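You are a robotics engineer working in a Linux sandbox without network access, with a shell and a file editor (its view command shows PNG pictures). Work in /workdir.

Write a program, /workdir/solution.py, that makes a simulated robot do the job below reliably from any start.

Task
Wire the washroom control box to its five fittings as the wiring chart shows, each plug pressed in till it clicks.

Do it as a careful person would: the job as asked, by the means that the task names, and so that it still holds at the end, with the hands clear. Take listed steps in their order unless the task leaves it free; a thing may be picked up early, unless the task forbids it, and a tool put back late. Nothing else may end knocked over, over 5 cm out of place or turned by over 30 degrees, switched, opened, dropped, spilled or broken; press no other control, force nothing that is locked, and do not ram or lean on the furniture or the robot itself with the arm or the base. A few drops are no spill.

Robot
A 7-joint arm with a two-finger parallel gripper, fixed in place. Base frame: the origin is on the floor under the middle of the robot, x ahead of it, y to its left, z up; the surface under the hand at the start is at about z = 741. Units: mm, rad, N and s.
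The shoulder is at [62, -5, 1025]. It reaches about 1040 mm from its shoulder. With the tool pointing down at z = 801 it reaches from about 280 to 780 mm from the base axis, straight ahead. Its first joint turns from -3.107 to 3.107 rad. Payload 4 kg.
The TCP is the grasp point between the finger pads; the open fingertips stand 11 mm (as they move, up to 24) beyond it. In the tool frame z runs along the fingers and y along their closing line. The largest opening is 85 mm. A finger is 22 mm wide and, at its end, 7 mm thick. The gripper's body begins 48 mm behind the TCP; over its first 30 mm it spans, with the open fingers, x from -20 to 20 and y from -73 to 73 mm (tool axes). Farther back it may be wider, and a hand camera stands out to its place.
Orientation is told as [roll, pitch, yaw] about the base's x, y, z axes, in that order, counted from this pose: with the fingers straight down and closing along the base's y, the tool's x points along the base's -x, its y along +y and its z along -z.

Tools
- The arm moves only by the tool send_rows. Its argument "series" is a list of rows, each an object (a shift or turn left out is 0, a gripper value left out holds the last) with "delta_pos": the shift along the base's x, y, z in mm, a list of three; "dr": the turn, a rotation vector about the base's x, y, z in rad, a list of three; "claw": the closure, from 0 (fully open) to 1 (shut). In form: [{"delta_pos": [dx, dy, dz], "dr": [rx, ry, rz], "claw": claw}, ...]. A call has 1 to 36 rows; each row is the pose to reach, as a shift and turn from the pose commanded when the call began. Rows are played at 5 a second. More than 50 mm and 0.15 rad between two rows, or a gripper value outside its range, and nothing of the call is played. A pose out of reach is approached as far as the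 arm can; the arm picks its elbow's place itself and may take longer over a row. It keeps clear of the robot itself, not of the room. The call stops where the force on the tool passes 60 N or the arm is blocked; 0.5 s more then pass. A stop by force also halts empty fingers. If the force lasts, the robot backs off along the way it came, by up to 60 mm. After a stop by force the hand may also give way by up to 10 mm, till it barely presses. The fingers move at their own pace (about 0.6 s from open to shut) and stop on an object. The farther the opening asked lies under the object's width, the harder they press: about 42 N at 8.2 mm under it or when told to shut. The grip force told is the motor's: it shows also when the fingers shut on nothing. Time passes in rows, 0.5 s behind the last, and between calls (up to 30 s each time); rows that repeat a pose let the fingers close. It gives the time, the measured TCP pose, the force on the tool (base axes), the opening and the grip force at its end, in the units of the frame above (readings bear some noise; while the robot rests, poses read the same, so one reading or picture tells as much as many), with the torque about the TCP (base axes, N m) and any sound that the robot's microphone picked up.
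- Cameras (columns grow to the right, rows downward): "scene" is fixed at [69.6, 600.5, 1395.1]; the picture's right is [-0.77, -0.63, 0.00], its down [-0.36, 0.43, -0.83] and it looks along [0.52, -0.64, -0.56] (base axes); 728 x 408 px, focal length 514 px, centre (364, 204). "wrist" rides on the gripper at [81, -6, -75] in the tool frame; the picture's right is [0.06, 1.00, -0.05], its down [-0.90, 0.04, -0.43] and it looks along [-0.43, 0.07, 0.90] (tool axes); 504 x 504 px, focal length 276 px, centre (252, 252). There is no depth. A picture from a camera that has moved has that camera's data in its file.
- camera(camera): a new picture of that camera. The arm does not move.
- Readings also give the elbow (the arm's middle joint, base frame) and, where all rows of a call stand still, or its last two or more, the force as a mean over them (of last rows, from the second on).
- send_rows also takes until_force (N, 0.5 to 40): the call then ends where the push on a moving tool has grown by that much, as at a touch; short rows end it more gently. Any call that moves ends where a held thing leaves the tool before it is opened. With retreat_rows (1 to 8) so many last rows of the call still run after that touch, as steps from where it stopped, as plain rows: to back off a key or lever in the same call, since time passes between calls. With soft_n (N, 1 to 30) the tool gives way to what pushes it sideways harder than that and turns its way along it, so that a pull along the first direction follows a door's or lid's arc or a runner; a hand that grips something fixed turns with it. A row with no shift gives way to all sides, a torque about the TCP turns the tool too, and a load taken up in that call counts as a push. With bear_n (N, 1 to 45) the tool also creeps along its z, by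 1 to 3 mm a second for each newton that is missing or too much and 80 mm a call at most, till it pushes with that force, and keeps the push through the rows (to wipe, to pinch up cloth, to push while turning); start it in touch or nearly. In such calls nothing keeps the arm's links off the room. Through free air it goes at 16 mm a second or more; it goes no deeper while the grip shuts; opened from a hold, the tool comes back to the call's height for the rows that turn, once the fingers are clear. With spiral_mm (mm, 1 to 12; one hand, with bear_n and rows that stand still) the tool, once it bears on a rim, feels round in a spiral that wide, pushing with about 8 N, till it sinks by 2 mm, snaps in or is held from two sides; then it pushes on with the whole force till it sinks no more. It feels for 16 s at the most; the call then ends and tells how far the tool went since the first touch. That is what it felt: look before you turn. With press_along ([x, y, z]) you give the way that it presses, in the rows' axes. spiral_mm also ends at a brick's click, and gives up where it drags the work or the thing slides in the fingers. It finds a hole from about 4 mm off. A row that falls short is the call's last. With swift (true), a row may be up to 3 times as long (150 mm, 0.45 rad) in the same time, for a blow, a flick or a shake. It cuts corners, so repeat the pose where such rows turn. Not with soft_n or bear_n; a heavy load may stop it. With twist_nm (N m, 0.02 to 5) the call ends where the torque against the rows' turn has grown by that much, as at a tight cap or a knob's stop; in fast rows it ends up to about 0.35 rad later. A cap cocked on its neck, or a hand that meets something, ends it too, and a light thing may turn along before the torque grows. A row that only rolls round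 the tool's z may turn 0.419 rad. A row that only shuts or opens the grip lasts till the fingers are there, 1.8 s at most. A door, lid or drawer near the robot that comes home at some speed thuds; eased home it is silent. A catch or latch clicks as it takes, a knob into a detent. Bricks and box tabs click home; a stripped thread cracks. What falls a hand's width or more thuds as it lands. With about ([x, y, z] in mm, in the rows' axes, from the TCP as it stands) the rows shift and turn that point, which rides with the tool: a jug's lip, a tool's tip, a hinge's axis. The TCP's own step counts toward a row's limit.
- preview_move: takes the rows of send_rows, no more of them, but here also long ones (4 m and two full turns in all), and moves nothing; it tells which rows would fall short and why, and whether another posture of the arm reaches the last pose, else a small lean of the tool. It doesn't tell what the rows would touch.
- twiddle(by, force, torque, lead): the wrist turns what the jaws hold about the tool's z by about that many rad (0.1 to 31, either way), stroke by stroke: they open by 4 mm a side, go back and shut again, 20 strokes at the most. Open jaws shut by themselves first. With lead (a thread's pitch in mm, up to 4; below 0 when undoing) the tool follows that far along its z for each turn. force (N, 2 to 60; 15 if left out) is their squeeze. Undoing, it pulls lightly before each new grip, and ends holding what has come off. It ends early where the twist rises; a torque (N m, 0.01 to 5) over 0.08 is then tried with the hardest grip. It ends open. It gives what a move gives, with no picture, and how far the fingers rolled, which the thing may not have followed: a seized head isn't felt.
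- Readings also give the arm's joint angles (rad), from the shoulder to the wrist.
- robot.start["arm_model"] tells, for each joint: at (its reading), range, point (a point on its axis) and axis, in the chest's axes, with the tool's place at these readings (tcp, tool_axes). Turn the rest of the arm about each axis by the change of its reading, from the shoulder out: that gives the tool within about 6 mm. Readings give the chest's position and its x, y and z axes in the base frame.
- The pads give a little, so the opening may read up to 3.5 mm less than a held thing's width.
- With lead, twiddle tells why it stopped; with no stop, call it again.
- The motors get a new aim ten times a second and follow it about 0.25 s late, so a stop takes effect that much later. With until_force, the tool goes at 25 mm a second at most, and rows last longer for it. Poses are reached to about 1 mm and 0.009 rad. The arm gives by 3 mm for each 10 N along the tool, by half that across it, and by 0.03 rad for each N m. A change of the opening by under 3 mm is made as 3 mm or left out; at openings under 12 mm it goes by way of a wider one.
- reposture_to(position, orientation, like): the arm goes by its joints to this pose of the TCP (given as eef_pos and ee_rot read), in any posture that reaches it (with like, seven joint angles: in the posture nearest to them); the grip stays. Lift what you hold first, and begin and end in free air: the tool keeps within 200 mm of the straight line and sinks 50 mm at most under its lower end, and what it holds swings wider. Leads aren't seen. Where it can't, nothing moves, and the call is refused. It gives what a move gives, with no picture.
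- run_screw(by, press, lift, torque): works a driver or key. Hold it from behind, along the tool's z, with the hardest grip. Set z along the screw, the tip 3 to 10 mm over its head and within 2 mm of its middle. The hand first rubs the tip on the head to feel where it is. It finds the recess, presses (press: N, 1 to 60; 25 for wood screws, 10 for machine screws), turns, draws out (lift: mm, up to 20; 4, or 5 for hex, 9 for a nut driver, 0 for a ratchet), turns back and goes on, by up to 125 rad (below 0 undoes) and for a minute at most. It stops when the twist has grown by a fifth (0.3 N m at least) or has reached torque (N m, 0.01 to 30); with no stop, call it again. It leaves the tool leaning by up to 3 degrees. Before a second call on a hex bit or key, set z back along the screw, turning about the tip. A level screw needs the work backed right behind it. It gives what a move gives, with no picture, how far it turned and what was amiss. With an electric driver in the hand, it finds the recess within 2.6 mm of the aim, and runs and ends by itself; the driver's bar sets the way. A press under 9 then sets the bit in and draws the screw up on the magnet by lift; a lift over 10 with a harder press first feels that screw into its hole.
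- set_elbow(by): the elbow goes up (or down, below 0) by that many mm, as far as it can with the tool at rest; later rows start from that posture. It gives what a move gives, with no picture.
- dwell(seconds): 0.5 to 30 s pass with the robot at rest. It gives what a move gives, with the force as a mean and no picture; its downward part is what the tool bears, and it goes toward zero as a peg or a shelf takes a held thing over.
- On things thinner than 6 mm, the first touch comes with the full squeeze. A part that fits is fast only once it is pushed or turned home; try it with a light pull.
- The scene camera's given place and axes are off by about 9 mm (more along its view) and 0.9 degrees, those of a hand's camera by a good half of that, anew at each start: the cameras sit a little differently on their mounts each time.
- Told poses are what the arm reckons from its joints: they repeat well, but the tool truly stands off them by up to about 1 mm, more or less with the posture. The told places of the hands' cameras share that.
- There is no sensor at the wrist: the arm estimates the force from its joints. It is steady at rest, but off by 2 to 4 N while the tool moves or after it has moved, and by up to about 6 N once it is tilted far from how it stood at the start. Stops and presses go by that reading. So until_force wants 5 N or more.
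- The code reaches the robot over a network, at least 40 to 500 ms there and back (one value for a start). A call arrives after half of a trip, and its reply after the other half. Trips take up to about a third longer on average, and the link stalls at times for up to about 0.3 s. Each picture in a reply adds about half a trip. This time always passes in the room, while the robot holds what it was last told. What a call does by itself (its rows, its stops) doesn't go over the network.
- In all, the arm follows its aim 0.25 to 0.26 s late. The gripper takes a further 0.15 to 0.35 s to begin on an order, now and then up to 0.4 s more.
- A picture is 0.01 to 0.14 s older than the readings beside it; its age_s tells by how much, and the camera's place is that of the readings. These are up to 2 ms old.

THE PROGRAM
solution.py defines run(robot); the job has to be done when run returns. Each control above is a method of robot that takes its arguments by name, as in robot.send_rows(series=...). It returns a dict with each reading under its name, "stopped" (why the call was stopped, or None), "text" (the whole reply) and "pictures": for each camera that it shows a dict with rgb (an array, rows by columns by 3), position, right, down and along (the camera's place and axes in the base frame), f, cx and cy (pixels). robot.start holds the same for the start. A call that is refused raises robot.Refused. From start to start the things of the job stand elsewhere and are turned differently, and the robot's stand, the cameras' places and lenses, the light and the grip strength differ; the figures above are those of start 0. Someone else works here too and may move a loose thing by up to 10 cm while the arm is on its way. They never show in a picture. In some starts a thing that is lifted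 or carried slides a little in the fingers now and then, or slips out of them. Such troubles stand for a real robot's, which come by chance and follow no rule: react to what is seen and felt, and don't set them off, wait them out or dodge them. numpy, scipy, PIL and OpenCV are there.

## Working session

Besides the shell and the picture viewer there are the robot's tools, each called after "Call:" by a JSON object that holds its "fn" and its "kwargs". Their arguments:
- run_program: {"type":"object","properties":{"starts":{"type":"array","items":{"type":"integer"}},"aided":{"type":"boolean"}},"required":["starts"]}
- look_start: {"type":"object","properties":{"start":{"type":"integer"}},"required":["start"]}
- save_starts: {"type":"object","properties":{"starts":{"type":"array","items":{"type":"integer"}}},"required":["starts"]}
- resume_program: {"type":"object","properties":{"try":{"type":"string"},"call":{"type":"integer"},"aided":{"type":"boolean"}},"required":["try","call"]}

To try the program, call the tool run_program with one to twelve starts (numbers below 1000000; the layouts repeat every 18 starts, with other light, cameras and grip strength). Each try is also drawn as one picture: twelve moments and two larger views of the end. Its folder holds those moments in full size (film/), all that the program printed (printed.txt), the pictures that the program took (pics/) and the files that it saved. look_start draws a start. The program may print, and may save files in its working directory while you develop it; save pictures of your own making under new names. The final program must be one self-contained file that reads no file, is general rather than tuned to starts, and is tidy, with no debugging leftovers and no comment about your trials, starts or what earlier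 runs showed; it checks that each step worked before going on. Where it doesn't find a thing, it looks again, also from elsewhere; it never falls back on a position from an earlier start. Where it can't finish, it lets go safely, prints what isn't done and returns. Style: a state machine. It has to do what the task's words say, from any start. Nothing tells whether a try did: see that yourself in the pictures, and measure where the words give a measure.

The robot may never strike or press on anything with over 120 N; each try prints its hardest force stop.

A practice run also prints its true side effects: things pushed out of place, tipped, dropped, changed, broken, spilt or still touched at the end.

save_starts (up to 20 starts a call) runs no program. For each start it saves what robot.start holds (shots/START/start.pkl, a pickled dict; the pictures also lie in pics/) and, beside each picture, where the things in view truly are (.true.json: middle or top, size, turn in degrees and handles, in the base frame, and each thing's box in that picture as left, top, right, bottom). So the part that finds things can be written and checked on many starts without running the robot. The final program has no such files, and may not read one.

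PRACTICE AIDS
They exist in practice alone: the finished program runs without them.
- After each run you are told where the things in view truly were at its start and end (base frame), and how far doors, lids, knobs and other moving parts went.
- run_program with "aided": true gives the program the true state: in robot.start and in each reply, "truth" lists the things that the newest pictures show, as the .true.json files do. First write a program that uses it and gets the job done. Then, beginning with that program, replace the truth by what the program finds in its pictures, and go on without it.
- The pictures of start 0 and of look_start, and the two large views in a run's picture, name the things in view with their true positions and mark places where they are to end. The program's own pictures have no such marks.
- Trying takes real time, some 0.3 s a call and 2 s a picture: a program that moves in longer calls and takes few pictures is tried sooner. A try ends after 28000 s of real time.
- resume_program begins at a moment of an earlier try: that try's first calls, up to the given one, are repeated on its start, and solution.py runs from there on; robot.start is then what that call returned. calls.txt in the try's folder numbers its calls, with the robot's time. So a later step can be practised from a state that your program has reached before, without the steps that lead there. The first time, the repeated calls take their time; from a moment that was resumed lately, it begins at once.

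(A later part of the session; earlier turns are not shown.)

Call:
{"fn": "run_program", "kwargs": {"starts": [904603,700110,715843,731576,747309,763024,778757,794490,810223,825956]}}

```text
start 904603: the program ran to its end; ended at 1257 s after 490 calls; force stops 0; side effects: none; picture: runs/033_start904603/film.png
truly, at the start (base frame, mm): red lead middle [519.0, 281.0, 751.0]; red plug middle [637.0, 244.0, 751.0], turned -123.0 degrees; red plug middle [603.0, 190.0, 751.0], turned -123.0 degrees; green lead middle [517.0, -238.0, 746.0]; green plug middle [633.0, -165.0, 751.0], turned -77.0 degrees; green plug middle [627.0, -271.0, 751.0], turned -89.0 degrees; black lead middle [481.0, 18.0, 748.0]; black plug middle [573.0, 96.0, 751.0], turned -43.0 degrees; black plug middle [599.0, 25.0, 752.0], turned -76.0 degrees; blue lead middle [430.0, 316.0, 746.0]; blue plug middle [527.0, 386.0, 751.0], turned -70.0 degrees; blue plug middle [549.0, 326.0, 751.0], turned -70.0 degrees; yellow lead middle [509.0, -52.0, 746.0]; yellow plug middle [645.0, -30.0, 751.0], turned -97.0 degrees; yellow plug middle [604.0, -106.0, 751.0], turned -98.0 degrees
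truly, at the end (base frame, mm): red lead middle [594.0, 250.0, 769.0]; red plug middle [697.0, 396.0, 792.0], turned -91.0 degrees; red plug middle [691.0, 117.0, 792.0], turned -92.0 degrees; green lead middle [580.0, 128.0, 781.0]; green plug middle [690.0, 79.0, 793.0], turned 89.0 degrees; green plug middle [693.0, 197.0, 792.0], turned -91.0 degrees; black lead middle [594.0, 163.0, 774.0]; black plug middle [689.0, 41.0, 792.0], turned 88.0 degrees; black plug middle [695.0, 296.0, 792.0], turned -91.0 degrees; blue lead middle [579.0, -96.0, 763.0]; blue plug middle [688.0, 3.0, 792.0], turned -91.0 degrees; blue plug middle [683.0, -217.0, 792.0], turned -91.0 degrees; yellow lead middle [594.0, -65.0, 767.0]; yellow plug middle [685.0, -114.0, 792.0], turned -92.0 degrees; yellow plug middle [687.0, -35.0, 792.0], turned -92.0 degrees

start 700110: the program ran to its end; ended at 1242 s after 509 calls; force stops 0; side effects: none; picture: runs/033_start700110/film.png
truly, at the start (base frame, mm): red lead middle [435.0, 155.0, 744.0]; red plug middle [549.0, 147.0, 749.0], turned -114.0 degrees; red plug middle [542.0, 100.0, 749.0], turned -107.0 degrees; green lead middle [506.0, -312.0, 744.0]; green plug middle [588.0, -277.0, 749.0], turned -95.0 degrees; green plug middle [649.0, -317.0, 749.0], turned -65.0 degrees; black lead middle [481.0, -20.0, 744.0]; black plug middle [567.0, 42.0, 749.0], turned -77.0 degrees; black plug middle [594.0, 5.0, 749.0], turned -44.0 degrees; blue lead middle [497.0, 271.0, 744.0]; blue plug middle [589.0, 333.0, 749.0], turned -55.0 degrees; blue plug middle [609.0, 304.0, 749.0], turned -63.0 degrees; yellow lead middle [489.0, -45.0, 746.0]; yellow plug middle [624.0, -109.0, 749.0], turned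 -123.0 degrees; yellow plug middle [513.0, -145.0, 749.0], turned -153.0 degrees
truly, at the end (base frame, mm): red lead middle [566.0, 216.0, 766.0]; red plug middle [660.0, 364.0, 790.0], turned -88.0 degrees; red plug middle [668.0, 86.0, 790.0], turned -89.0 degrees; green lead middle [555.0, 117.0, 763.0]; green plug middle [666.0, 165.0, 790.0], turned -89.0 degrees; green plug middle [670.0, 47.0, 790.0], turned -88.0 degrees; black lead middle [569.0, 116.0, 764.0]; black plug middle [671.0, 9.0, 790.0], turned 91.0 degrees; black plug middle [663.0, 264.0, 790.0], turned -87.0 degrees; blue lead middle [568.0, -134.0, 763.0]; blue plug middle [672.0, -29.0, 790.0], turned -88.0 degrees; blue plug middle [678.0, -249.0, 791.0], turned -88.0 degrees; yellow lead middle [583.0, -123.0, 766.0]; yellow plug middle [676.0, -146.0, 791.0], turned -88.0 degrees; yellow plug middle [673.0, -68.0, 790.0], turned -88.0 degrees

start 715843: the program ran to its end; ended at 1281 s after 498 calls; force stops 0; side effects: none; picture: runs/033_start715843/film.png
truly, at the start (base frame, mm): red lead middle [461.0, 127.0, 748.0]; red plug middle [558.0, 193.0, 752.0], turned -79.0 degrees; red plug middle [577.0, 116.0, 752.0], turned -47.0 degrees; green lead middle [484.0, -177.0, 747.0]; green plug middle [594.0, -208.0, 752.0], turned -115.0 degrees; green plug middle [560.0, -271.0, 752.0], turned -109.0 degrees; black lead middle [557.0, 95.0, 747.0]; black plug middle [680.0, 104.0, 752.0], turned -99.0 degrees; black plug middle [655.0, 83.0, 752.0], turned -85.0 degrees; blue lead middle [503.0, 369.0, 747.0]; blue plug middle [567.0, 439.0, 752.0], turned -79.0 degrees; blue plug middle [661.0, 327.0, 752.0], turned -105.0 degrees; yellow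 lead middle [489.0, -177.0, 752.0]; yellow plug middle [561.0, -85.0, 752.0], turned -55.0 degrees; yellow plug middle [625.0, -159.0, 752.0], turned -66.0 degrees
truly, at the end (base frame, mm): red lead middle [624.0, 246.0, 763.0]; red plug middle [728.0, 379.0, 790.0], turned -95.0 degrees; red plug middle [702.0, 94.0, 790.0], turned -96.0 degrees; green lead middle [614.0, 125.0, 767.0]; green plug middle [699.0, 60.0, 790.0], turned -95.0 degrees; green plug middle [710.0, 181.0, 790.0], turned -94.0 degrees; black lead middle [609.0, 162.0, 761.0]; black plug middle [719.0, 279.0, 790.0], turned -94.0 degrees; black plug middle [696.0, 26.0, 790.0], turned -96.0 degrees; blue lead middle [578.0, -104.0, 763.0]; blue plug middle [693.0, -9.0, 789.0], turned -95.0 degrees; blue plug middle [673.0, -231.0, 790.0], turned -95.0 degrees; yellow lead middle [591.0, -83.0, 768.0]; yellow plug middle [682.0, -129.0, 790.0], turned -95.0 degrees; yellow plug middle [690.0, -43.0, 790.0], turned -95.0 degrees

start 731576: the program ran to its end; ended at 1262 s after 472 calls; force stops 0; side effects: none; picture: runs/033_start731576/film.png
truly, at the start (base frame, mm): red lead middle [504.0, 288.0, 751.0]; red plug middle [599.0, 320.0, 756.0], turned -107.0 degrees; red plug middle [630.0, 197.0, 756.0], turned -117.0 degrees; green lead middle [410.0, -215.0, 751.0]; green plug middle [479.0, -100.0, 756.0], turned -30.0 degrees; green plug middle [476.0, -158.0, 756.0], turned -31.0 degrees; black lead middle [513.0, 56.0, 751.0]; black plug middle [627.0, 87.0, 756.0], turned -91.0 degrees; black plug middle [626.0, 23.0, 756.0], turned -90.0 degrees; blue lead middle [547.0, 457.0, 751.0]; blue plug middle [635.0, 455.0, 756.0], turned -123.0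 degrees; blue plug middle [673.0, 405.0, 756.0], turned -99.0 degrees; yellow lead middle [542.0, -16.0, 752.0]; yellow plug middle [614.0, -40.0, 756.0], turned -123.0 degrees; yellow plug middle [594.0, -156.0, 756.0], turned -123.0 degrees
truly, at the end (base frame, mm): red lead middle [600.0, 303.0, 787.0]; red plug middle [687.0, 146.0, 795.0], turned -93.0 degrees; red plug middle [700.0, 431.0, 795.0], turned 88.0 degrees; green lead middle [577.0, 160.0, 780.0]; green plug middle [686.0, 111.0, 795.0], turned 88.0 degrees; green plug middle [691.0, 232.0, 795.0], turned -92.0 degrees; black lead middle [594.0, 189.0, 773.0]; black plug middle [684.0, 76.0, 795.0], turned 87.0 degrees; black plug middle [695.0, 331.0, 795.0], turned -92.0 degrees; blue lead middle [573.0, -61.0, 768.0]; blue plug middle [683.0, 41.0, 795.0], turned -92.0 degrees; blue plug middle [673.0, -182.0, 794.0], turned -92.0 degrees; yellow lead middle [602.0, -1.0, 771.0]; yellow plug middle [678.0, -79.0, 795.0], turned -93.0 degrees; yellow plug middle [681.0, 6.0, 795.0], turned -92.0 degrees

start 747309: the program ran to its end; ended at 1481 s after 501 calls; force stops 0; side effects: none; picture: runs/033_start747309/film.png
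truly, at the start (base frame, mm): red lead middle [518.0, 277.0, 741.0]; red plug middle [653.0, 309.0, 745.0], turned -90.0 degrees; red plug middle [614.0, 234.0, 745.0], turned -93.0 degrees; green lead middle [512.0, -206.0, 740.0]; green plug middle [612.0, -142.0, 745.0], turned -80.0 degrees; green plug middle [627.0, -198.0, 745.0], turned -63.0 degrees; black lead middle [556.0, 113.0, 741.0]; black plug middle [588.0, 300.0, 749.0], turned 7.0 degrees; black plug middle [681.0, -20.0, 745.0], turned -124.0 degrees; blue lead middle [457.0, 385.0, 741.0]; blue plug middle [534.0, 512.0, 745.0], turned -48.0 degrees; blue plug middle [553.0, 404.0, 745.0], turned -49.0 degrees; yellow lead middle [531.0, -41.0, 740.0]; yellow plug middle [641.0, -18.0, 745.0], turned -99.0 degrees; yellow plug middle [651.0, -74.0, 745.0], turned -81.0 degrees
truly, at the end (base frame, mm): red lead middle [585.0, 290.0, 757.0]; red plug middle [670.0, 441.0, 785.0], turned -85.0 degrees; red plug middle [691.0, 163.0, 785.0], turned -87.0 degrees; green lead middle [577.0, 179.0, 759.0]; green plug middle [685.0, 243.0, 785.0], turned -86.0 degrees; green plug middle [694.0, 125.0, 786.0], turned -86.0 degrees; black lead middle [587.0, 212.0, 756.0]; black plug middle [677.0, 341.0, 785.0], turned -84.0 degrees; black plug middle [697.0, 88.0, 785.0], turned -86.0 degrees; blue lead middle [600.0, -66.0, 757.0]; blue plug middle [699.0, 50.0, 785.0], turned -85.0 degrees; blue plug middle [716.0, -170.0, 785.0], turned -86.0 degrees; yellow lead middle [601.0, -52.0, 758.0]; yellow plug middle [702.0, 13.0, 785.0], turned -86.0 degrees; yellow plug middle [709.0, -67.0, 785.0], turned -85.0 degrees

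start 763024: the program ran to its end; ended at 1356 s after 529 calls; force stops 0; side effects: none; picture: runs/033_start763024/film.png
truly, at the start (base frame, mm): red lead middle [473.0, 191.0, 740.0]; red plug middle [610.0, 216.0, 743.0], turned -101.0 degrees; red plug middle [563.0, 119.0, 743.0], turned -122.0 degrees; green lead middle [477.0, -288.0, 738.0]; green plug middle [613.0, -288.0, 743.0], turned -100.0 degrees; green plug middle [557.0, -374.0, 743.0], turned -121.0 degrees; black lead middle [516.0, -9.0, 741.0]; black plug middle [658.0, 8.0, 743.0], turned -90.0 degrees; black plug middle [594.0, -65.0, 744.0], turned -107.0 degrees; blue lead middle [517.0, 279.0, 738.0]; blue plug middle [597.0, 367.0, 743.0], turned -88.0 degrees; blue plug middle [654.0, 264.0, 743.0], turned -83.0 degrees; yellow lead middle [447.0, -114.0, 739.0]; yellow plug middle [553.0, -119.0, 744.0], turned -128.0 degrees; yellow plug middle [539.0, -229.0, 743.0], turned -126.0 degrees; wiring chart middle [938.0, -96.0, 916.0], turned -91.0 degrees
truly, at the end (base frame, mm): red lead middle [613.0, 168.0, 761.0]; red plug middle [698.0, 11.0, 783.0], turned -94.0 degrees; red plug middle [714.0, 293.0, 783.0], turned 87.0 degrees; green lead middle [588.0, 24.0, 772.0]; green plug middle [696.0, -25.0, 783.0], turned 87.0 degrees; green plug middle [703.0, 94.0, 783.0], turned -93.0 degrees; black lead middle [604.0, 71.0, 753.0]; black plug middle [708.0, 193.0, 783.0], turned -92.0 degrees; black plug middle [694.0, -62.0, 783.0], turned -93.0 degrees; blue lead middle [578.0, -195.0, 757.0]; blue plug middle [692.0, -98.0, 783.0], turned -93.0 degrees; blue plug middle [679.0, -319.0, 783.0], turned -93.0 degrees; yellow lead middle [580.0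, -184.0, 756.0]; yellow plug middle [690.0, -135.0, 783.0], turned -93.0 degrees; yellow plug middle [685.0, -216.0, 783.0], turned -93.0 degrees

start 778757: the program ran to its end; ended at 1361 s after 491 calls; force stops 0; side effects: none; picture: runs/033_start778757/film.png
truly, at the start (base frame, mm): red lead middle [552.0, 157.0, 748.0]; red plug middle [666.0, 233.0, 752.0], turned -62.0 degrees; red plug middle [654.0, 154.0, 752.0], turned -60.0 degrees; green lead middle [531.0, -201.0, 749.0]; green plug middle [598.0, -181.0, 752.0], turned -115.0 degrees; green plug middle [681.0, -259.0, 752.0], turned -108.0 degrees; black lead middle [490.0, 89.0, 747.0]; black plug middle [608.0, 100.0, 752.0], turned -101.0 degrees; black plug middle [597.0, 37.0, 752.0], turned -100.0 degrees; blue lead middle [523.0, 389.0, 747.0]; blue plug middle [644.0, 410.0, 752.0], turned -97.0 degrees; blue plug middle [627.0, 362.0, 752.0], turned -79.0 degrees; yellow lead middle [497.0, -98.0, 747.0]; yellow plug middle [570.0, -5.0, 752.0], turned -63.0 degrees; yellow plug middle [616.0, -72.0, 752.0], turned -50.0 degrees
truly, at the end (base frame, mm): red lead middle [594.0, 253.0, 772.0]; red plug middle [697.0, 111.0, 791.0], turned -87.0 degrees; red plug middle [679.0, 394.0, 791.0], turned 94.0 degrees; green lead middle [607.0, 112.0, 770.0]; green plug middle [699.0, 75.0, 791.0], turned -86.0 degrees; green plug middle [692.0, 195.0, 791.0], turned -86.0 degrees; black lead middle [601.0, 181.0, 770.0]; black plug middle [702.0, 40.0, 791.0], turned -86.0 degrees; black plug middle [685.0, 294.0, 791.0], turned 94.0 degrees; blue lead middle [605.0, -113.0, 765.0]; blue plug middle [704.0, 4.0, 791.0], turned -86.0 degrees; blue plug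 middle [718.0, -218.0, 791.0], turned -87.0 degrees; yellow lead middle [612.0, -69.0, 767.0]; yellow plug middle [711.0, -115.0, 791.0], turned -87.0 degrees; yellow plug middle [706.0, -32.0, 791.0], turned -86.0 degrees

start 794490: the program ran to its end; ended at 1307 s after 482 calls; force stops 0; side effects: none; picture: runs/033_start794490/film.png
truly, at the start (base frame, mm): red lead middle [508.0, 98.0, 738.0]; red plug middle [582.0, 191.0, 742.0], turned -54.0 degrees; red plug middle [619.0, 139.0, 742.0], turned -54.0 degrees; green lead middle [532.0, -337.0, 737.0]; green plug middle [603.0, -250.0, 742.0], turned -62.0 degrees; green plug middle [637.0, -288.0, 742.0], turned -44.0 degrees; black lead middle [470.0, 11.0, 738.0]; black plug middle [588.0, 28.0, 742.0], turned -100.0 degrees; black plug middle [577.0, -36.0, 742.0], turned -97.0 degrees; blue lead middle [381.0, 343.0, 737.0]; blue plug middle [484.0, 411.0, 742.0], turned -76.0 degrees; blue plug middle [499.0, 323.0, 742.0], turned -66.0 degrees; yellow lead middle [508.0, -127.0, 738.0]; yellow plug middle [623.0, -61.0, 742.0], turned -68.0 degrees; yellow plug middle [621.0, -181.0, 742.0], turned -78.0 degrees
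truly, at the end (base frame, mm): red lead middle [567.0, 229.0, 751.0]; red plug middle [649.0, 378.0, 781.0], turned -84.0 degrees; red plug middle [671.0, 94.0, 781.0], turned -86.0 degrees; green lead middle [558.0, 116.0, 755.0]; green plug middle [664.0, 180.0, 781.0], turned -86.0 degrees; green plug middle [673.0, 59.0, 780.0], turned -86.0 degrees; black lead middle [574.0, 125.0, 757.0]; black plug middle [676.0, 24.0, 780.0], turned 94.0 degrees; black plug middle [656.0, 278.0, 780.0], turned -85.0 degrees; blue lead middle [583.0, -122.0, 753.0]; blue plug middle [679.0, -10.0, 781.0], turned -85.0 degrees; blue plug middle [696.0, -233.0, 781.0], turned -86.0 degrees; yellow lead middle [594.0, -101.0, 757.0]; yellow plug middle [688.0, -130.0, 781.0], turned -86.0 degrees; yellow plug middle [682.0, -45.0, 780.0], turned -85.0 degrees

start 810223: the program ran to its end; ended at 1420 s after 546 calls; force stops 0; side effects: none; picture: runs/033_start810223/film.png
truly, at the start (base frame, mm): red lead middle [506.0, 322.0, 741.0]; red plug middle [585.0, 275.0, 745.0], turned -156.0 degrees; red plug middle [612.0, 240.0, 745.0], turned -114.0 degrees; green lead middle [467.0, -238.0, 741.0]; green plug middle [534.0, -251.0, 745.0], turned -121.0 degrees; green plug middle [613.0, -255.0, 745.0], turned -87.0 degrees; black lead middle [535.0, 103.0, 740.0]; black plug middle [598.0, 118.0, 745.0], turned -102.0 degrees; black plug middle [671.0, 145.0, 745.0], turned -80.0 degrees; blue lead middle [435.0, 402.0, 741.0]; blue plug middle [538.0, 329.0, 745.0], turned -127.0 degrees; blue plug middle [502.0, 330.0, 745.0], turned -125.0 degrees; yellow lead middle [497.0, -144.0, 740.0]; yellow plug middle [613.0, -123.0, 745.0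], turned -100.0 degrees; yellow plug middle [606.0, -184.0, 745.0], turned -87.0 degrees
truly, at the end (base frame, mm): red lead middle [598.0, 245.0, 758.0]; red plug middle [709.0, 379.0, 786.0], turned -94.0 degrees; red plug middle [684.0, 100.0, 785.0], turned -96.0 degrees; green lead middle [574.0, 129.0, 758.0]; green plug middle [691.0, 181.0, 785.0], turned -95.0 degrees; green plug middle [681.0, 62.0, 785.0], turned -95.0 degrees; black lead middle [590.0, 164.0, 756.0]; black plug middle [700.0, 279.0, 786.0], turned -94.0 degrees; black plug middle [678.0, 25.0, 786.0], turned -96.0 degrees; blue lead middle [563.0, -97.0, 760.0]; blue plug middle [674.0, -12.0, 785.0], turned -95.0 degrees; blue plug middle [656.0, -232.0, 786.0], turned -95.0 degrees; yellow lead middle [558.0, -87.0, 757.0]; yellow plug middle [671.0, -49.0, 786.0], turned -95.0 degrees; yellow plug middle [664.0, -129.0, 786.0], turned -95.0 degrees

start 825956: the program ran to its end; ended at 1360 s after 548 calls; force stops 0; side effects: none; picture: runs/033_start825956/film.png
truly, at the start (base frame, mm): red lead middle [452.0, 293.0, 752.0]; red plug middle [537.0, 242.0, 754.0], turned -140.0 degrees; red plug middle [525.0, 201.0, 754.0], turned -127.0 degrees; green lead middle [543.0, -365.0, 749.0]; green plug middle [661.0, -309.0, 754.0], turned -89.0 degrees; green plug middle [654.0, -386.0, 754.0], turned -68.0 degrees; black lead middle [511.0, -2.0, 749.0]; black plug middle [584.0, 60.0, 754.0], turned -50.0 degrees; black plug middle [656.0, 3.0, 754.0], turned -88.0 degrees; blue lead middle [515.0, 398.0, 749.0]; blue plug middle [641.0, 405.0, 754.0], turned -57.0 degrees; blue plug middle [595.0, 363.0, 754.0], turned -63.0 degrees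; yellow lead middle [528.0, -125.0, 749.0]; yellow plug middle [633.0, -28.0, 754.0], turned -61.0 degrees; yellow plug middle [647.0, -153.0, 754.0], turned -86.0 degrees
truly, at the end (base frame, mm): red lead middle [571.0, 235.0, 771.0]; red plug middle [653.0, 377.0, 796.0], turned -84.0 degrees; red plug middle [677.0, 102.0, 796.0], turned -86.0 degrees; green lead middle [561.0, 120.0, 768.0]; green plug middle [670.0, 179.0, 796.0], turned -85.0 degrees; green plug middle [680.0, 62.0, 796.0], turned -85.0 degrees; black lead middle [569.0, 142.0, 768.0]; black plug middle [661.0, 277.0, 795.0], turned -84.0 degrees; black plug middle [683.0, 24.0, 796.0], turned -86.0 degrees; blue lead middle [595.0, -151.0, 771.0]; blue plug middle [706.0, -233.0, 795.0], turned 95.0 degrees; blue plug middle [687.0, -16.0, 795.0], turned -84.0 degrees; yellow lead middle [598.0, -113.0, 770.0]; yellow plug middle [697.0, -131.0, 795.0], turned -85.0 degrees; yellow plug middle [690.0, -54.0, 796.0], turned -84.0 degrees
```

```bash
cd /workdir && cmp solution.py final_v3.py && echo same && wc -l solution.py && ls runs/033 && ls runs/033/* | head -40
```

```text
same
1691 solution.pyls: cannot access 'runs/033': No such file or directory
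```

```bash
cd /workdir && ls runs | tail -30; ls runs/$(ls runs | tail -1)
```

```text
024_start688814
025_start655511
026_start655511
027_start655511
028_start655511
029_start655511
030_start655511
031_start45
031_start611101
031_start655511
031_start688814
032_start841689
032_start857422
032_start873155
032_start888888
032_start904603
032_start920336
032_start936069
032_start951802
032_start967535
033_start700110
033_start715843
033_start731576
033_start747309
033_start763024
033_start778757
033_start794490
033_start810223
033_start825956
033_start904603
calls.txt
film
film.png
pics
printed.txt
solution.py
```

View /workdir/runs/033_start825956/film.png

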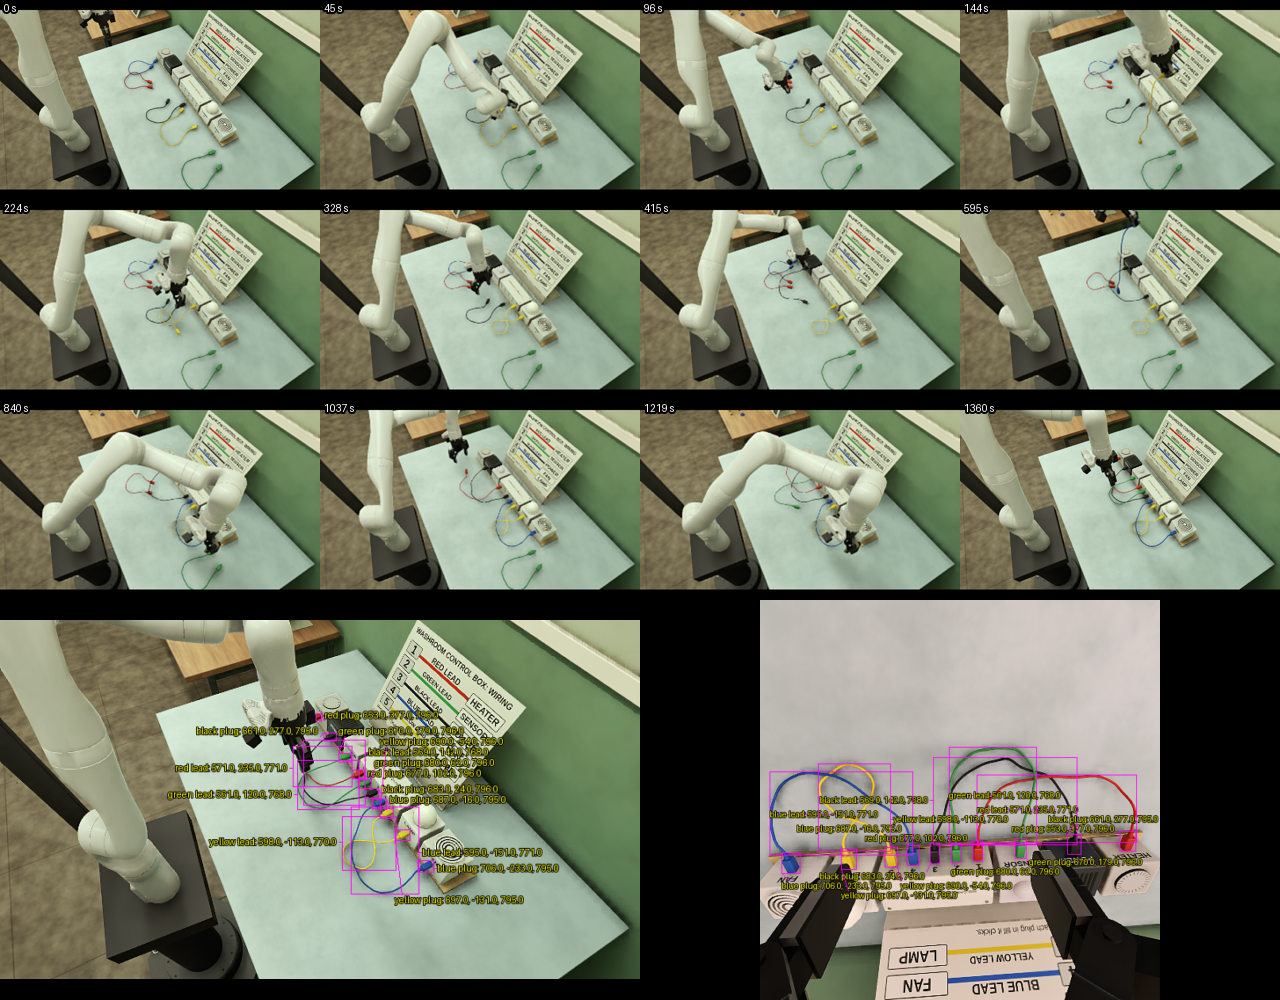

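```bash
cd /workdir && for d in runs/033_*; do echo "== $d"; cat $d/printed.txt | head -8; done
```

```text
== runs/033_start700110
== runs/033_start715843
== runs/033_start731576
== runs/033_start747309
== runs/033_start763024
== runs/033_start778757
== runs/033_start794490
== runs/033_start810223
== runs/033_start825956
== runs/033_start904603
```

Call:
{"fn": "run_program", "kwargs": {"starts": [600021,611110,622217,633324,644413,655520,666627,677716,688823]}}

```text
start 600021: the program ran to its end; ended at 84 s after 38 calls; force stops 0; side effects: none; picture: runs/034_start600021/film.png
truly, at the start (base frame, mm): red lead middle [524.0, 366.0, 752.0]; red plug middle [652.0, 361.0, 755.0], turned -90.0 degrees; red plug middle [609.0, 291.0, 755.0], turned -114.0 degrees; green lead middle [411.0, -126.0, 751.0]; green plug middle [526.0, -119.0, 755.0], turned -101.0 degrees; green plug middle [519.0, -135.0, 755.0], turned -86.0 degrees; black lead middle [534.0, 155.0, 751.0]; black plug middle [629.0, 138.0, 755.0], turned -130.0 degrees; black plug middle [630.0, 51.0, 755.0], turned -126.0 degrees; blue lead middle [467.0, 458.0, 751.0]; blue plug middle [547.0, 460.0, 755.0], turned -101.0 degrees; blue plug middle [593.0, 417.0, 756.0], turned -128.0 degrees; yellow lead middle [511.0, -35.0, 751.0]; yellow plug middle [634.0, -43.0, 755.0], turned -97.0 degrees; yellow plug middle [607.0, -87.0, 755.0], turned -95.0 degrees
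truly, at the end (base frame, mm): red lead middle [524.0, 366.0, 752.0]; red plug middle [652.0, 361.0, 755.0], turned -90.0 degrees; red plug middle [609.0, 291.0, 755.0], turned -114.0 degrees; green lead middle [411.0, -126.0, 751.0]; green plug middle [526.0, -119.0, 755.0], turned -101.0 degrees; green plug middle [519.0, -135.0, 755.0], turned -86.0 degrees; black lead middle [534.0, 155.0, 751.0]; black plug middle [629.0, 138.0, 755.0], turned -130.0 degrees; black plug middle [630.0, 51.0, 755.0], turned -126.0 degrees; blue lead middle [467.0, 458.0, 751.0]; blue plug middle [547.0, 460.0, 755.0], turned -101.0 degrees; blue plug middle [593.0, 417.0, 756.0], turned -128.0 degrees; yellow lead middle [511.0, -35.0, 751.0]; yellow plug middle [634.0, -43.0, 755.0], turned -97.0 degrees; yellow plug middle [607.0, -87.0, 755.0], turned -95.0 degrees
Not done: the chart could not be made out, so nothing is wired.

start 611110: the program ran to its end; ended at 1435 s after 491 calls; force stops 0; side effects: none; picture: runs/034_start611110/film.png
truly, at the start (base frame, mm): red lead middle [508.0, 174.0, 739.0]; red plug middle [647.0, 214.0, 743.0], turned -93.0 degrees; red plug middle [598.0, 137.0, 743.0], turned -80.0 degrees; green lead middle [506.0, -302.0, 739.0]; green plug middle [635.0, -257.0, 743.0], turned -78.0 degrees; green plug middle [604.0, -325.0, 743.0], turned -81.0 degrees; black lead middle [543.0, -20.0, 739.0]; black plug middle [619.0, -30.0, 748.0], turned -136.0 degrees; black plug middle [668.0, -39.0, 743.0], turned -85.0 degrees; blue lead middle [585.0, 400.0, 739.0]; blue plug middle [722.0, 476.0, 743.0], turned -75.0 degrees; blue plug middle [675.0, 318.0, 743.0], turned -94.0 degrees; yellow lead middle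 [445.0, -42.0, 739.0]; yellow plug middle [548.0, -29.0, 744.0], turned -129.0 degrees; yellow plug middle [563.0, -113.0, 743.0], turned -117.0 degrees
truly, at the end (base frame, mm): red lead middle [625.0, 251.0, 761.0]; red plug middle [707.0, 91.0, 783.0], turned -94.0 degrees; red plug middle [728.0, 371.0, 783.0], turned 86.0 degrees; green lead middle [596.0, 121.0, 759.0]; green plug middle [713.0, 173.0, 783.0], turned -94.0 degrees; green plug middle [704.0, 54.0, 783.0], turned -94.0 degrees; black lead middle [627.0, 131.0, 768.0]; black plug middle [701.0, 17.0, 783.0], turned 146.0 degrees; black plug middle [720.0, 271.0, 783.0], turned -94.0 degrees; blue lead middle [586.0, -120.0, 758.0]; blue plug middle [698.0, -20.0, 784.0], turned -94.0 degrees; blue plug middle [682.0, -240.0, 784.0], turned -94.0 degrees; yellow lead middle [582.0, -110.0, 754.0]; yellow plug middle [696.0, -56.0, 783.0], turned -94.0 degrees; yellow plug middle [690.0, -137.0, 783.0], turned -94.0 degrees

start 622217: the program ran to its end; ended at 1338 s after 518 calls; force stops 0; side effects: none; picture: runs/034_start622217/film.png
truly, at the start (base frame, mm): red lead middle [468.0, 229.0, 741.0]; red plug middle [576.0, 306.0, 745.0], turned -72.0 degrees; red plug middle [584.0, 205.0, 745.0], turned -81.0 degrees; green lead middle [437.0, -114.0, 742.0]; green plug middle [560.0, -82.0, 745.0], turned -94.0 degrees; green plug middle [540.0, -198.0, 745.0], turned -116.0 degrees; black lead middle [534.0, 160.0, 741.0]; black plug middle [639.0, 190.0, 745.0], turned -80.0 degrees; black plug middle [657.0, 126.0, 745.0], turned -96.0 degrees; blue lead middle [433.0, 533.0, 741.0]; blue plug middle [581.0, 513.0, 745.0], turned -117.0 degrees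; blue plug middle [467.0, 418.0, 745.0], turned -132.0 degrees; yellow lead middle [423.0, -42.0, 744.0]; yellow plug middle [511.0, 14.0, 745.0], turned -60.0 degrees; yellow plug middle [543.0, -22.0, 745.0], turned -78.0 degrees
truly, at the end (base frame, mm): red lead middle [594.0, 317.0, 762.0]; red plug middle [678.0, 157.0, 784.0], turned -93.0 degrees; red plug middle [692.0, 440.0, 785.0], turned 87.0 degrees; green lead middle [566.0, 183.0, 761.0]; green plug middle [682.0, 241.0, 784.0], turned -93.0 degrees; green plug middle [676.0, 121.0, 785.0], turned -93.0 degrees; black lead middle [583.0, 203.0, 762.0]; black plug middle [674.0, 85.0, 784.0], turned 87.0 degrees; black plug middle [687.0, 340.0, 784.0], turned -93.0 degrees; blue lead middle [560.0, -52.0, 757.0]; blue plug middle [672.0, 50.0, 785.0], turned -92.0 degrees; blue plug middle [660.0, -172.0, 785.0], turned -93.0 degrees; yellow lead middle [562.0, -31.0, 760.0]; yellow plug middle [670.0, 14.0, 784.0], turned -93.0 degrees; yellow plug middle [666.0, -69.0, 785.0], turned -93.0 degrees

start 633324: the program ran to its end; ended at 1194 s after 473 calls; force stops 0; side effects: none; picture: runs/034_start633324/film.png
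truly, at the start (base frame, mm): red lead middle [538.0, 179.0, 750.0]; red plug middle [642.0, 145.0, 754.0], turned -140.0 degrees; red plug middle [628.0, 94.0, 754.0], turned -114.0 degrees; green lead middle [530.0, -235.0, 753.0]; green plug middle [616.0, -253.0, 754.0], turned -150.0 degrees; green plug middle [616.0, -357.0, 754.0], turned -135.0 degrees; black lead middle [523.0, 22.0, 750.0]; black plug middle [599.0, 74.0, 754.0], turned -84.0 degrees; black plug middle [666.0, 26.0, 754.0], turned -89.0 degrees; blue lead middle [455.0, 378.0, 750.0]; blue plug middle [557.0, 420.0, 754.0], turned -67.0 degrees; blue plug middle [573.0, 293.0, 754.0], turned -122.0 degrees; yellow lead middle [515.0, -124.0, 750.0]; yellow plug middle [622.0, -57.0, 754.0], turned -84.0 degrees; yellow plug middle [642.0, -186.0, 755.0], turned -86.0 degrees
truly, at the end (base frame, mm): red lead middle [633.0, 233.0, 775.0]; red plug middle [705.0, 69.0, 795.0], turned -97.0 degrees; red plug middle [738.0, 347.0, 795.0], turned 84.0 degrees; green lead middle [616.0, 103.0, 769.0]; green plug middle [701.0, 31.0, 795.0], turned -97.0 degrees; green plug middle [715.0, 149.0, 795.0], turned -96.0 degrees; black lead middle [613.0, 134.0, 765.0]; black plug middle [726.0, 247.0, 795.0], turned -96.0 degrees; black plug middle [697.0, -6.0, 795.0], turned -97.0 degrees; blue lead middle [577.0, -133.0, 766.0]; blue plug middle [692.0, -43.0, 795.0], turned -96.0 degrees; blue plug middle [667.0, -262.0, 795.0], turned -97.0 degrees; yellow lead middle [586.0, -123.0, 770.0]; yellow plug middle [679.0, -160.0, 795.0], turned -97.0 degrees; yellow plug middle [688.0, -80.0, 795.0], turned -2.0 degrees

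start 644413: the program ran to its end; ended at 1267 s after 513 calls; force stops 0; side effects: none; picture: runs/034_start644413/film.png
truly, at the start (base frame, mm): red lead middle [519.0, 281.0, 751.0]; red plug middle [638.0, 243.0, 751.0], turned -123.0 degrees; red plug middle [603.0, 190.0, 751.0], turned -123.0 degrees; green lead middle [517.0, -238.0, 746.0]; green plug middle [632.0, -165.0, 751.0], turned -77.0 degrees; green plug middle [627.0, -272.0, 751.0], turned -89.0 degrees; black lead middle [481.0, 17.0, 748.0]; black plug middle [573.0, 96.0, 751.0], turned -43.0 degrees; black plug middle [599.0, 24.0, 752.0], turned -76.0 degrees; blue lead middle [430.0, 316.0, 746.0]; blue plug middle [528.0, 386.0, 751.0], turned -70.0 degrees; blue plug middle [550.0, 326.0, 751.0], turned -70.0 degrees; yellow lead middle [509.0, -52.0, 746.0]; yellow plug middle [645.0, -30.0, 751.0], turned -97.0 degrees; yellow plug middle [604.0, -106.0, 751.0], turned -98.0 degrees
truly, at the end (base frame, mm): red lead middle [595.0, 250.0, 769.0]; red plug middle [698.0, 396.0, 793.0], turned -91.0 degrees; red plug middle [691.0, 117.0, 792.0], turned -92.0 degrees; green lead middle [580.0, 127.0, 780.0]; green plug middle [690.0, 79.0, 792.0], turned 89.0 degrees; green plug middle [693.0, 197.0, 792.0], turned -91.0 degrees; black lead middle [592.0, 160.0, 769.0]; black plug middle [689.0, 41.0, 792.0], turned 87.0 degrees; black plug middle [695.0, 296.0, 792.0], turned -91.0 degrees; blue lead middle [581.0, -122.0, 775.0]; blue plug middle [683.0, -217.0, 792.0], turned 89.0 degrees; blue plug middle [688.0, 3.0, 792.0], turned -91.0 degrees; yellow lead middle [574.0, -78.0, 765.0]; yellow plug middle [687.0, -35.0, 793.0], turned -91.0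 degrees; yellow plug middle [685.0, -114.0, 792.0], turned -91.0 degrees

start 655520: the program ran to its end; ended at 1215 s after 487 calls; force stops 0; side effects: none; picture: runs/034_start655520/film.png
truly, at the start (base frame, mm): red lead middle [452.0, 188.0, 749.0]; red plug middle [481.0, 155.0, 754.0], turned -172.0 degrees; red plug middle [574.0, 145.0, 751.0], turned -127.0 degrees; green lead middle [444.0, -261.0, 748.0]; green plug middle [538.0, -217.0, 751.0], turned -63.0 degrees; green plug middle [562.0, -244.0, 751.0], turned -71.0 degrees; black lead middle [482.0, -50.0, 746.0]; black plug middle [614.0, -14.0, 751.0], turned -89.0 degrees; black plug middle [569.0, -70.0, 751.0], turned -50.0 degrees; blue lead middle [474.0, 305.0, 747.0]; blue plug middle [577.0, 316.0, 751.0], turned -115.0 degrees; blue plug middle [591.0, 233.0, 751.0], turned -108.0 degrees; yellow lead middle [492.0, -219.0, 746.0]; yellow plug middle [617.0, -151.0, 751.0], turned -69.0 degrees; yellow plug middle [593.0, -280.0, 751.0], turned -118.0 degrees
truly, at the end (base frame, mm): red lead middle [579.0, 158.0, 773.0]; red plug middle [670.0, 36.0, 790.0], turned 91.0 degrees; red plug middle [663.0, 319.0, 790.0], turned -88.0 degrees; green lead middle [560.0, 68.0, 765.0]; green plug middle [668.0, 120.0, 790.0], turned -88.0 degrees; green plug middle [671.0, 0.0, 790.0], turned -89.0 degrees; black lead middle [570.0, 76.0, 765.0]; black plug middle [672.0, -36.0, 790.0], turned 91.0 degrees; black plug middle [665.0, 219.0, 790.0], turned -88.0 degrees; blue lead middle [570.0, -182.0, 764.0]; blue plug middle [673.0, -72.0, 790.0], turned -88.0 degrees; blue plug middle [679.0, -294.0, 791.0], turned -89.0 degrees; yellow lead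 middle [568.0, -165.0, 762.0]; yellow plug middle [674.0, -107.0, 790.0], turned -88.0 degrees; yellow plug middle [676.0, -191.0, 790.0], turned -89.0 degrees

start 666627: the program ran to its end; ended at 1280 s after 502 calls; force stops 0; side effects: none; picture: runs/034_start666627/film.png
truly, at the start (base frame, mm): red lead middle [540.0, 208.0, 740.0]; red plug middle [641.0, 323.0, 744.0], turned -40.0 degrees; red plug middle [630.0, 213.0, 744.0], turned -59.0 degrees; green lead middle [544.0, -256.0, 739.0]; green plug middle [632.0, -187.0, 744.0], turned -81.0 degrees; green plug middle [685.0, -283.0, 744.0], turned -68.0 degrees; black lead middle [475.0, 78.0, 739.0]; black plug middle [567.0, 85.0, 744.0], turned -95.0 degrees; black plug middle [603.0, 34.0, 744.0], turned -103.0 degrees; blue lead middle [504.0, 330.0, 741.0]; blue plug middle [617.0, 423.0, 744.0], turned -58.0 degrees; blue plug middle [591.0, 304.0, 744.0], turned -103.0 degrees; yellow lead middle [528.0, -113.0, 739.0]; yellow plug middle [600.0, -90.0, 744.0], turned -76.0 degrees; yellow plug middle [671.0, -120.0, 744.0], turned -105.0 degrees
truly, at the end (base frame, mm): red lead middle [581.0, 221.0, 763.0]; red plug middle [684.0, 100.0, 783.0], turned 95.0 degrees; red plug middle [659.0, 382.0, 783.0], turned -85.0 degrees; green lead middle [569.0, 128.0, 757.0]; green plug middle [676.0, 184.0, 783.0], turned -85.0 degrees; green plug middle [687.0, 64.0, 783.0], turned -85.0 degrees; black lead middle [580.0, 150.0, 755.0]; black plug middle [668.0, 283.0, 783.0], turned -84.0 degrees; black plug middle [690.0, 29.0, 783.0], turned -86.0 degrees; blue lead middle [599.0, -117.0, 755.0]; blue plug middle [693.0, -6.0, 783.0], turned -85.0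 degrees; blue plug middle [712.0, -228.0, 783.0], turned -85.0 degrees; yellow lead middle [600.0, -104.0, 755.0]; yellow plug middle [696.0, -42.0, 783.0], turned -85.0 degrees; yellow plug middle [703.0, -125.0, 783.0], turned -85.0 degrees

start 677716: the program ran to its end; ended at 1417 s after 480 calls; force stops 0; side effects: none; picture: runs/034_start677716/film.png
truly, at the start (base frame, mm): red lead middle [455.0, 243.0, 736.0]; red plug middle [539.0, 303.0, 738.0], turned -89.0 degrees; red plug middle [593.0, 211.0, 739.0], turned -99.0 degrees; green lead middle [417.0, -200.0, 734.0]; green plug middle [457.0, -58.0, 738.0], turned -2.0 degrees; green plug middle [498.0, -162.0, 738.0], turned -11.0 degrees; black lead middle [494.0, 130.0, 737.0]; black plug middle [579.0, 158.0, 739.0], turned -95.0 degrees; black plug middle [627.0, 113.0, 738.0], turned -120.0 degrees; blue lead middle [533.0, 487.0, 733.0]; blue plug middle [661.0, 473.0, 738.0], turned -111.0 degrees; blue plug middle [603.0, 400.0, 738.0], turned -141.0 degrees; yellow lead middle [503.0, 85.0, 733.0]; yellow plug middle [626.0, 61.0, 738.0], turned -89.0 degrees; yellow plug middle [579.0, 3.0, 738.0], turned -143.0 degrees
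truly, at the end (base frame, mm): red lead middle [589.0, 315.0, 750.0]; red plug middle [689.0, 454.0, 778.0], turned -93.0 degrees; red plug middle [675.0, 173.0, 778.0], turned -93.0 degrees; green lead middle [576.0, 220.0, 778.0]; green plug middle [673.0, 136.0, 778.0], turned -93.0 degrees; green plug middle [678.0, 256.0, 779.0], turned 173.0 degrees; black lead middle [580.0, 232.0, 748.0]; black plug middle [684.0, 354.0, 778.0], turned -92.0 degrees; black plug middle [671.0, 100.0, 778.0], turned -94.0 degrees; blue lead middle [560.0, -40.0, 749.0]; blue plug middle [669.0, 63.0, 778.0], turned -92.0 degrees; blue plug middle [659.0, -158.0, 778.0], turned -94.0 degrees; yellow lead middle [575.0, -27.0, 756.0]; yellow plug middle [664.0, -55.0, 778.0], turned -93.0 degrees; yellow plug middle [667.0, 27.0, 779.0], turned -93.0 degrees

start 688823: the program ran to its end; ended at 1733 s after 682 calls; force stops 0; side effects: none; picture: runs/034_start688823/film.png
truly, at the start (base frame, mm): red lead middle [441.0, 214.0, 750.0]; red plug middle [568.0, 277.0, 755.0], turned -73.0 degrees; red plug middle [528.0, 213.0, 755.0], turned -54.0 degrees; green lead middle [483.0, -258.0, 750.0]; green plug middle [540.0, -185.0, 755.0], turned -71.0 degrees; green plug middle [620.0, -210.0, 755.0], turned -54.0 degrees; black lead middle [506.0, 64.0, 755.0]; black plug middle [601.0, 69.0, 755.0], turned -120.0 degrees; black plug middle [620.0, -23.0, 755.0], turned -117.0 degrees; blue lead middle [463.0, 364.0, 750.0]; blue plug middle [556.0, 398.0, 755.0], turned -90.0 degrees; blue plug middle [595.0, 330.0, 755.0], turned -90.0 degrees; yellow lead middle [474.0, -63.0, 750.0]; yellow plug middle [507.0, 74.0, 755.0], turned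 -38.0 degrees; yellow plug middle [616.0, -57.0, 755.0], turned -62.0 degrees
truly, at the end (base frame, mm): red lead middle [589.0, 325.0, 785.0]; red plug middle [679.0, 168.0, 794.0], turned -86.0 degrees; red plug middle [660.0, 450.0, 795.0], turned -132.0 degrees; green lead middle [564.0, 194.0, 771.0]; green plug middle [674.0, 251.0, 794.0], turned -86.0 degrees; green plug middle [682.0, 132.0, 794.0], turned -87.0 degrees; black lead middle [577.0, 213.0, 769.0]; black plug middle [667.0, 350.0, 794.0], turned -85.0 degrees; black plug middle [684.0, 96.0, 794.0], turned -87.0 degrees; blue lead middle [587.0, -56.0, 766.0]; blue plug middle [687.0, 59.0, 794.0], turned -85.0 degrees; blue plug middle [702.0, -162.0, 794.0], turned -86.0 degrees; yellow lead middle [588.0, -35.0, 768.0]; yellow plug middle [689.0, 23.0, 794.0], turned -86.0 degrees; yellow plug middle [695.0, -59.0, 794.0], turned -86.0 degrees
```

```bash
cd /workdir && cmp solution.py final_v3.py && echo same; ls src; wc -l src/*; ls runs/034_start600021/pics | head -80; cat runs/034_start600021/calls.txt | cut -c1-160
```

```text
same
a_head.py
b_arm.py
c_cam.py
d_sock.py
f_plug.py
g_chart.py
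h_bench.py
i_plan.py
j_job.py
   80 src/a_head.py
  148 src/b_arm.py
  100 src/c_cam.py
  155 src/d_sock.py
  247 src/f_plug.py
   92 src/g_chart.py
  111 src/h_bench.py
  227 src/i_plan.py
  536 src/j_job.py
 1696 total
000_scene.json
000_scene.png
000_wrist.json
000_wrist.png
003_wrist.json
003_wrist.png
005_wrist.json
005_wrist.png
007_wrist.json
007_wrist.png
010_wrist.json
010_wrist.png
012_wrist.json
012_wrist.png
015_wrist.json
015_wrist.png
017_wrist.json
017_wrist.png
020_wrist.json
020_wrist.png
022_wrist.json
022_wrist.png
025_wrist.json
025_wrist.png
028_wrist.json
028_wrist.png
030_wrist.json
030_wrist.png
032_wrist.json
032_wrist.png
035_wrist.json
035_wrist.png
037_wrist.json
037_wrist.png
040_wrist.json
040_wrist.png
042_wrist.json
042_wrist.png
045_wrist.json
045_wrist.png
1 11.1 s reposture_to
2 11.2 s camera
3 13.9 s reposture_to
4 14.0 s camera
5 16.1 s reposture_to
6 16.1 s camera
7 18.7 s reposture_to
8 18.8 s camera
9 21.1 s reposture_to
10 21.1 s camera
11 24.3 s reposture_to
12 24.4 s camera
13 28.0 s reposture_to
14 28.1 s camera
15 31.0 s reposture_to
16 31.2 s camera
17 33.8 s reposture_to
18 33.9 s camera
19 37.9 s reposture_to
20 38.0 s camera
21 43.0 s reposture_to
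22 43.1 s camera
23 45.2 s reposture_to
24 45.3 s camera
25 47.3 s reposture_to
26 47.4 s camera
27 57.8 s reposture_to
28 57.9 s camera
29 62.1 s reposture_to
30 62.2 s camera
31 67.0 s reposture_to
32 67.1 s camera
33 71.4 s reposture_to
34 71.5 s camera
35 76.1 s reposture_to
36 76.2 s camera
37 81.6 s send_rows
38 84.2 s reposture_to
```

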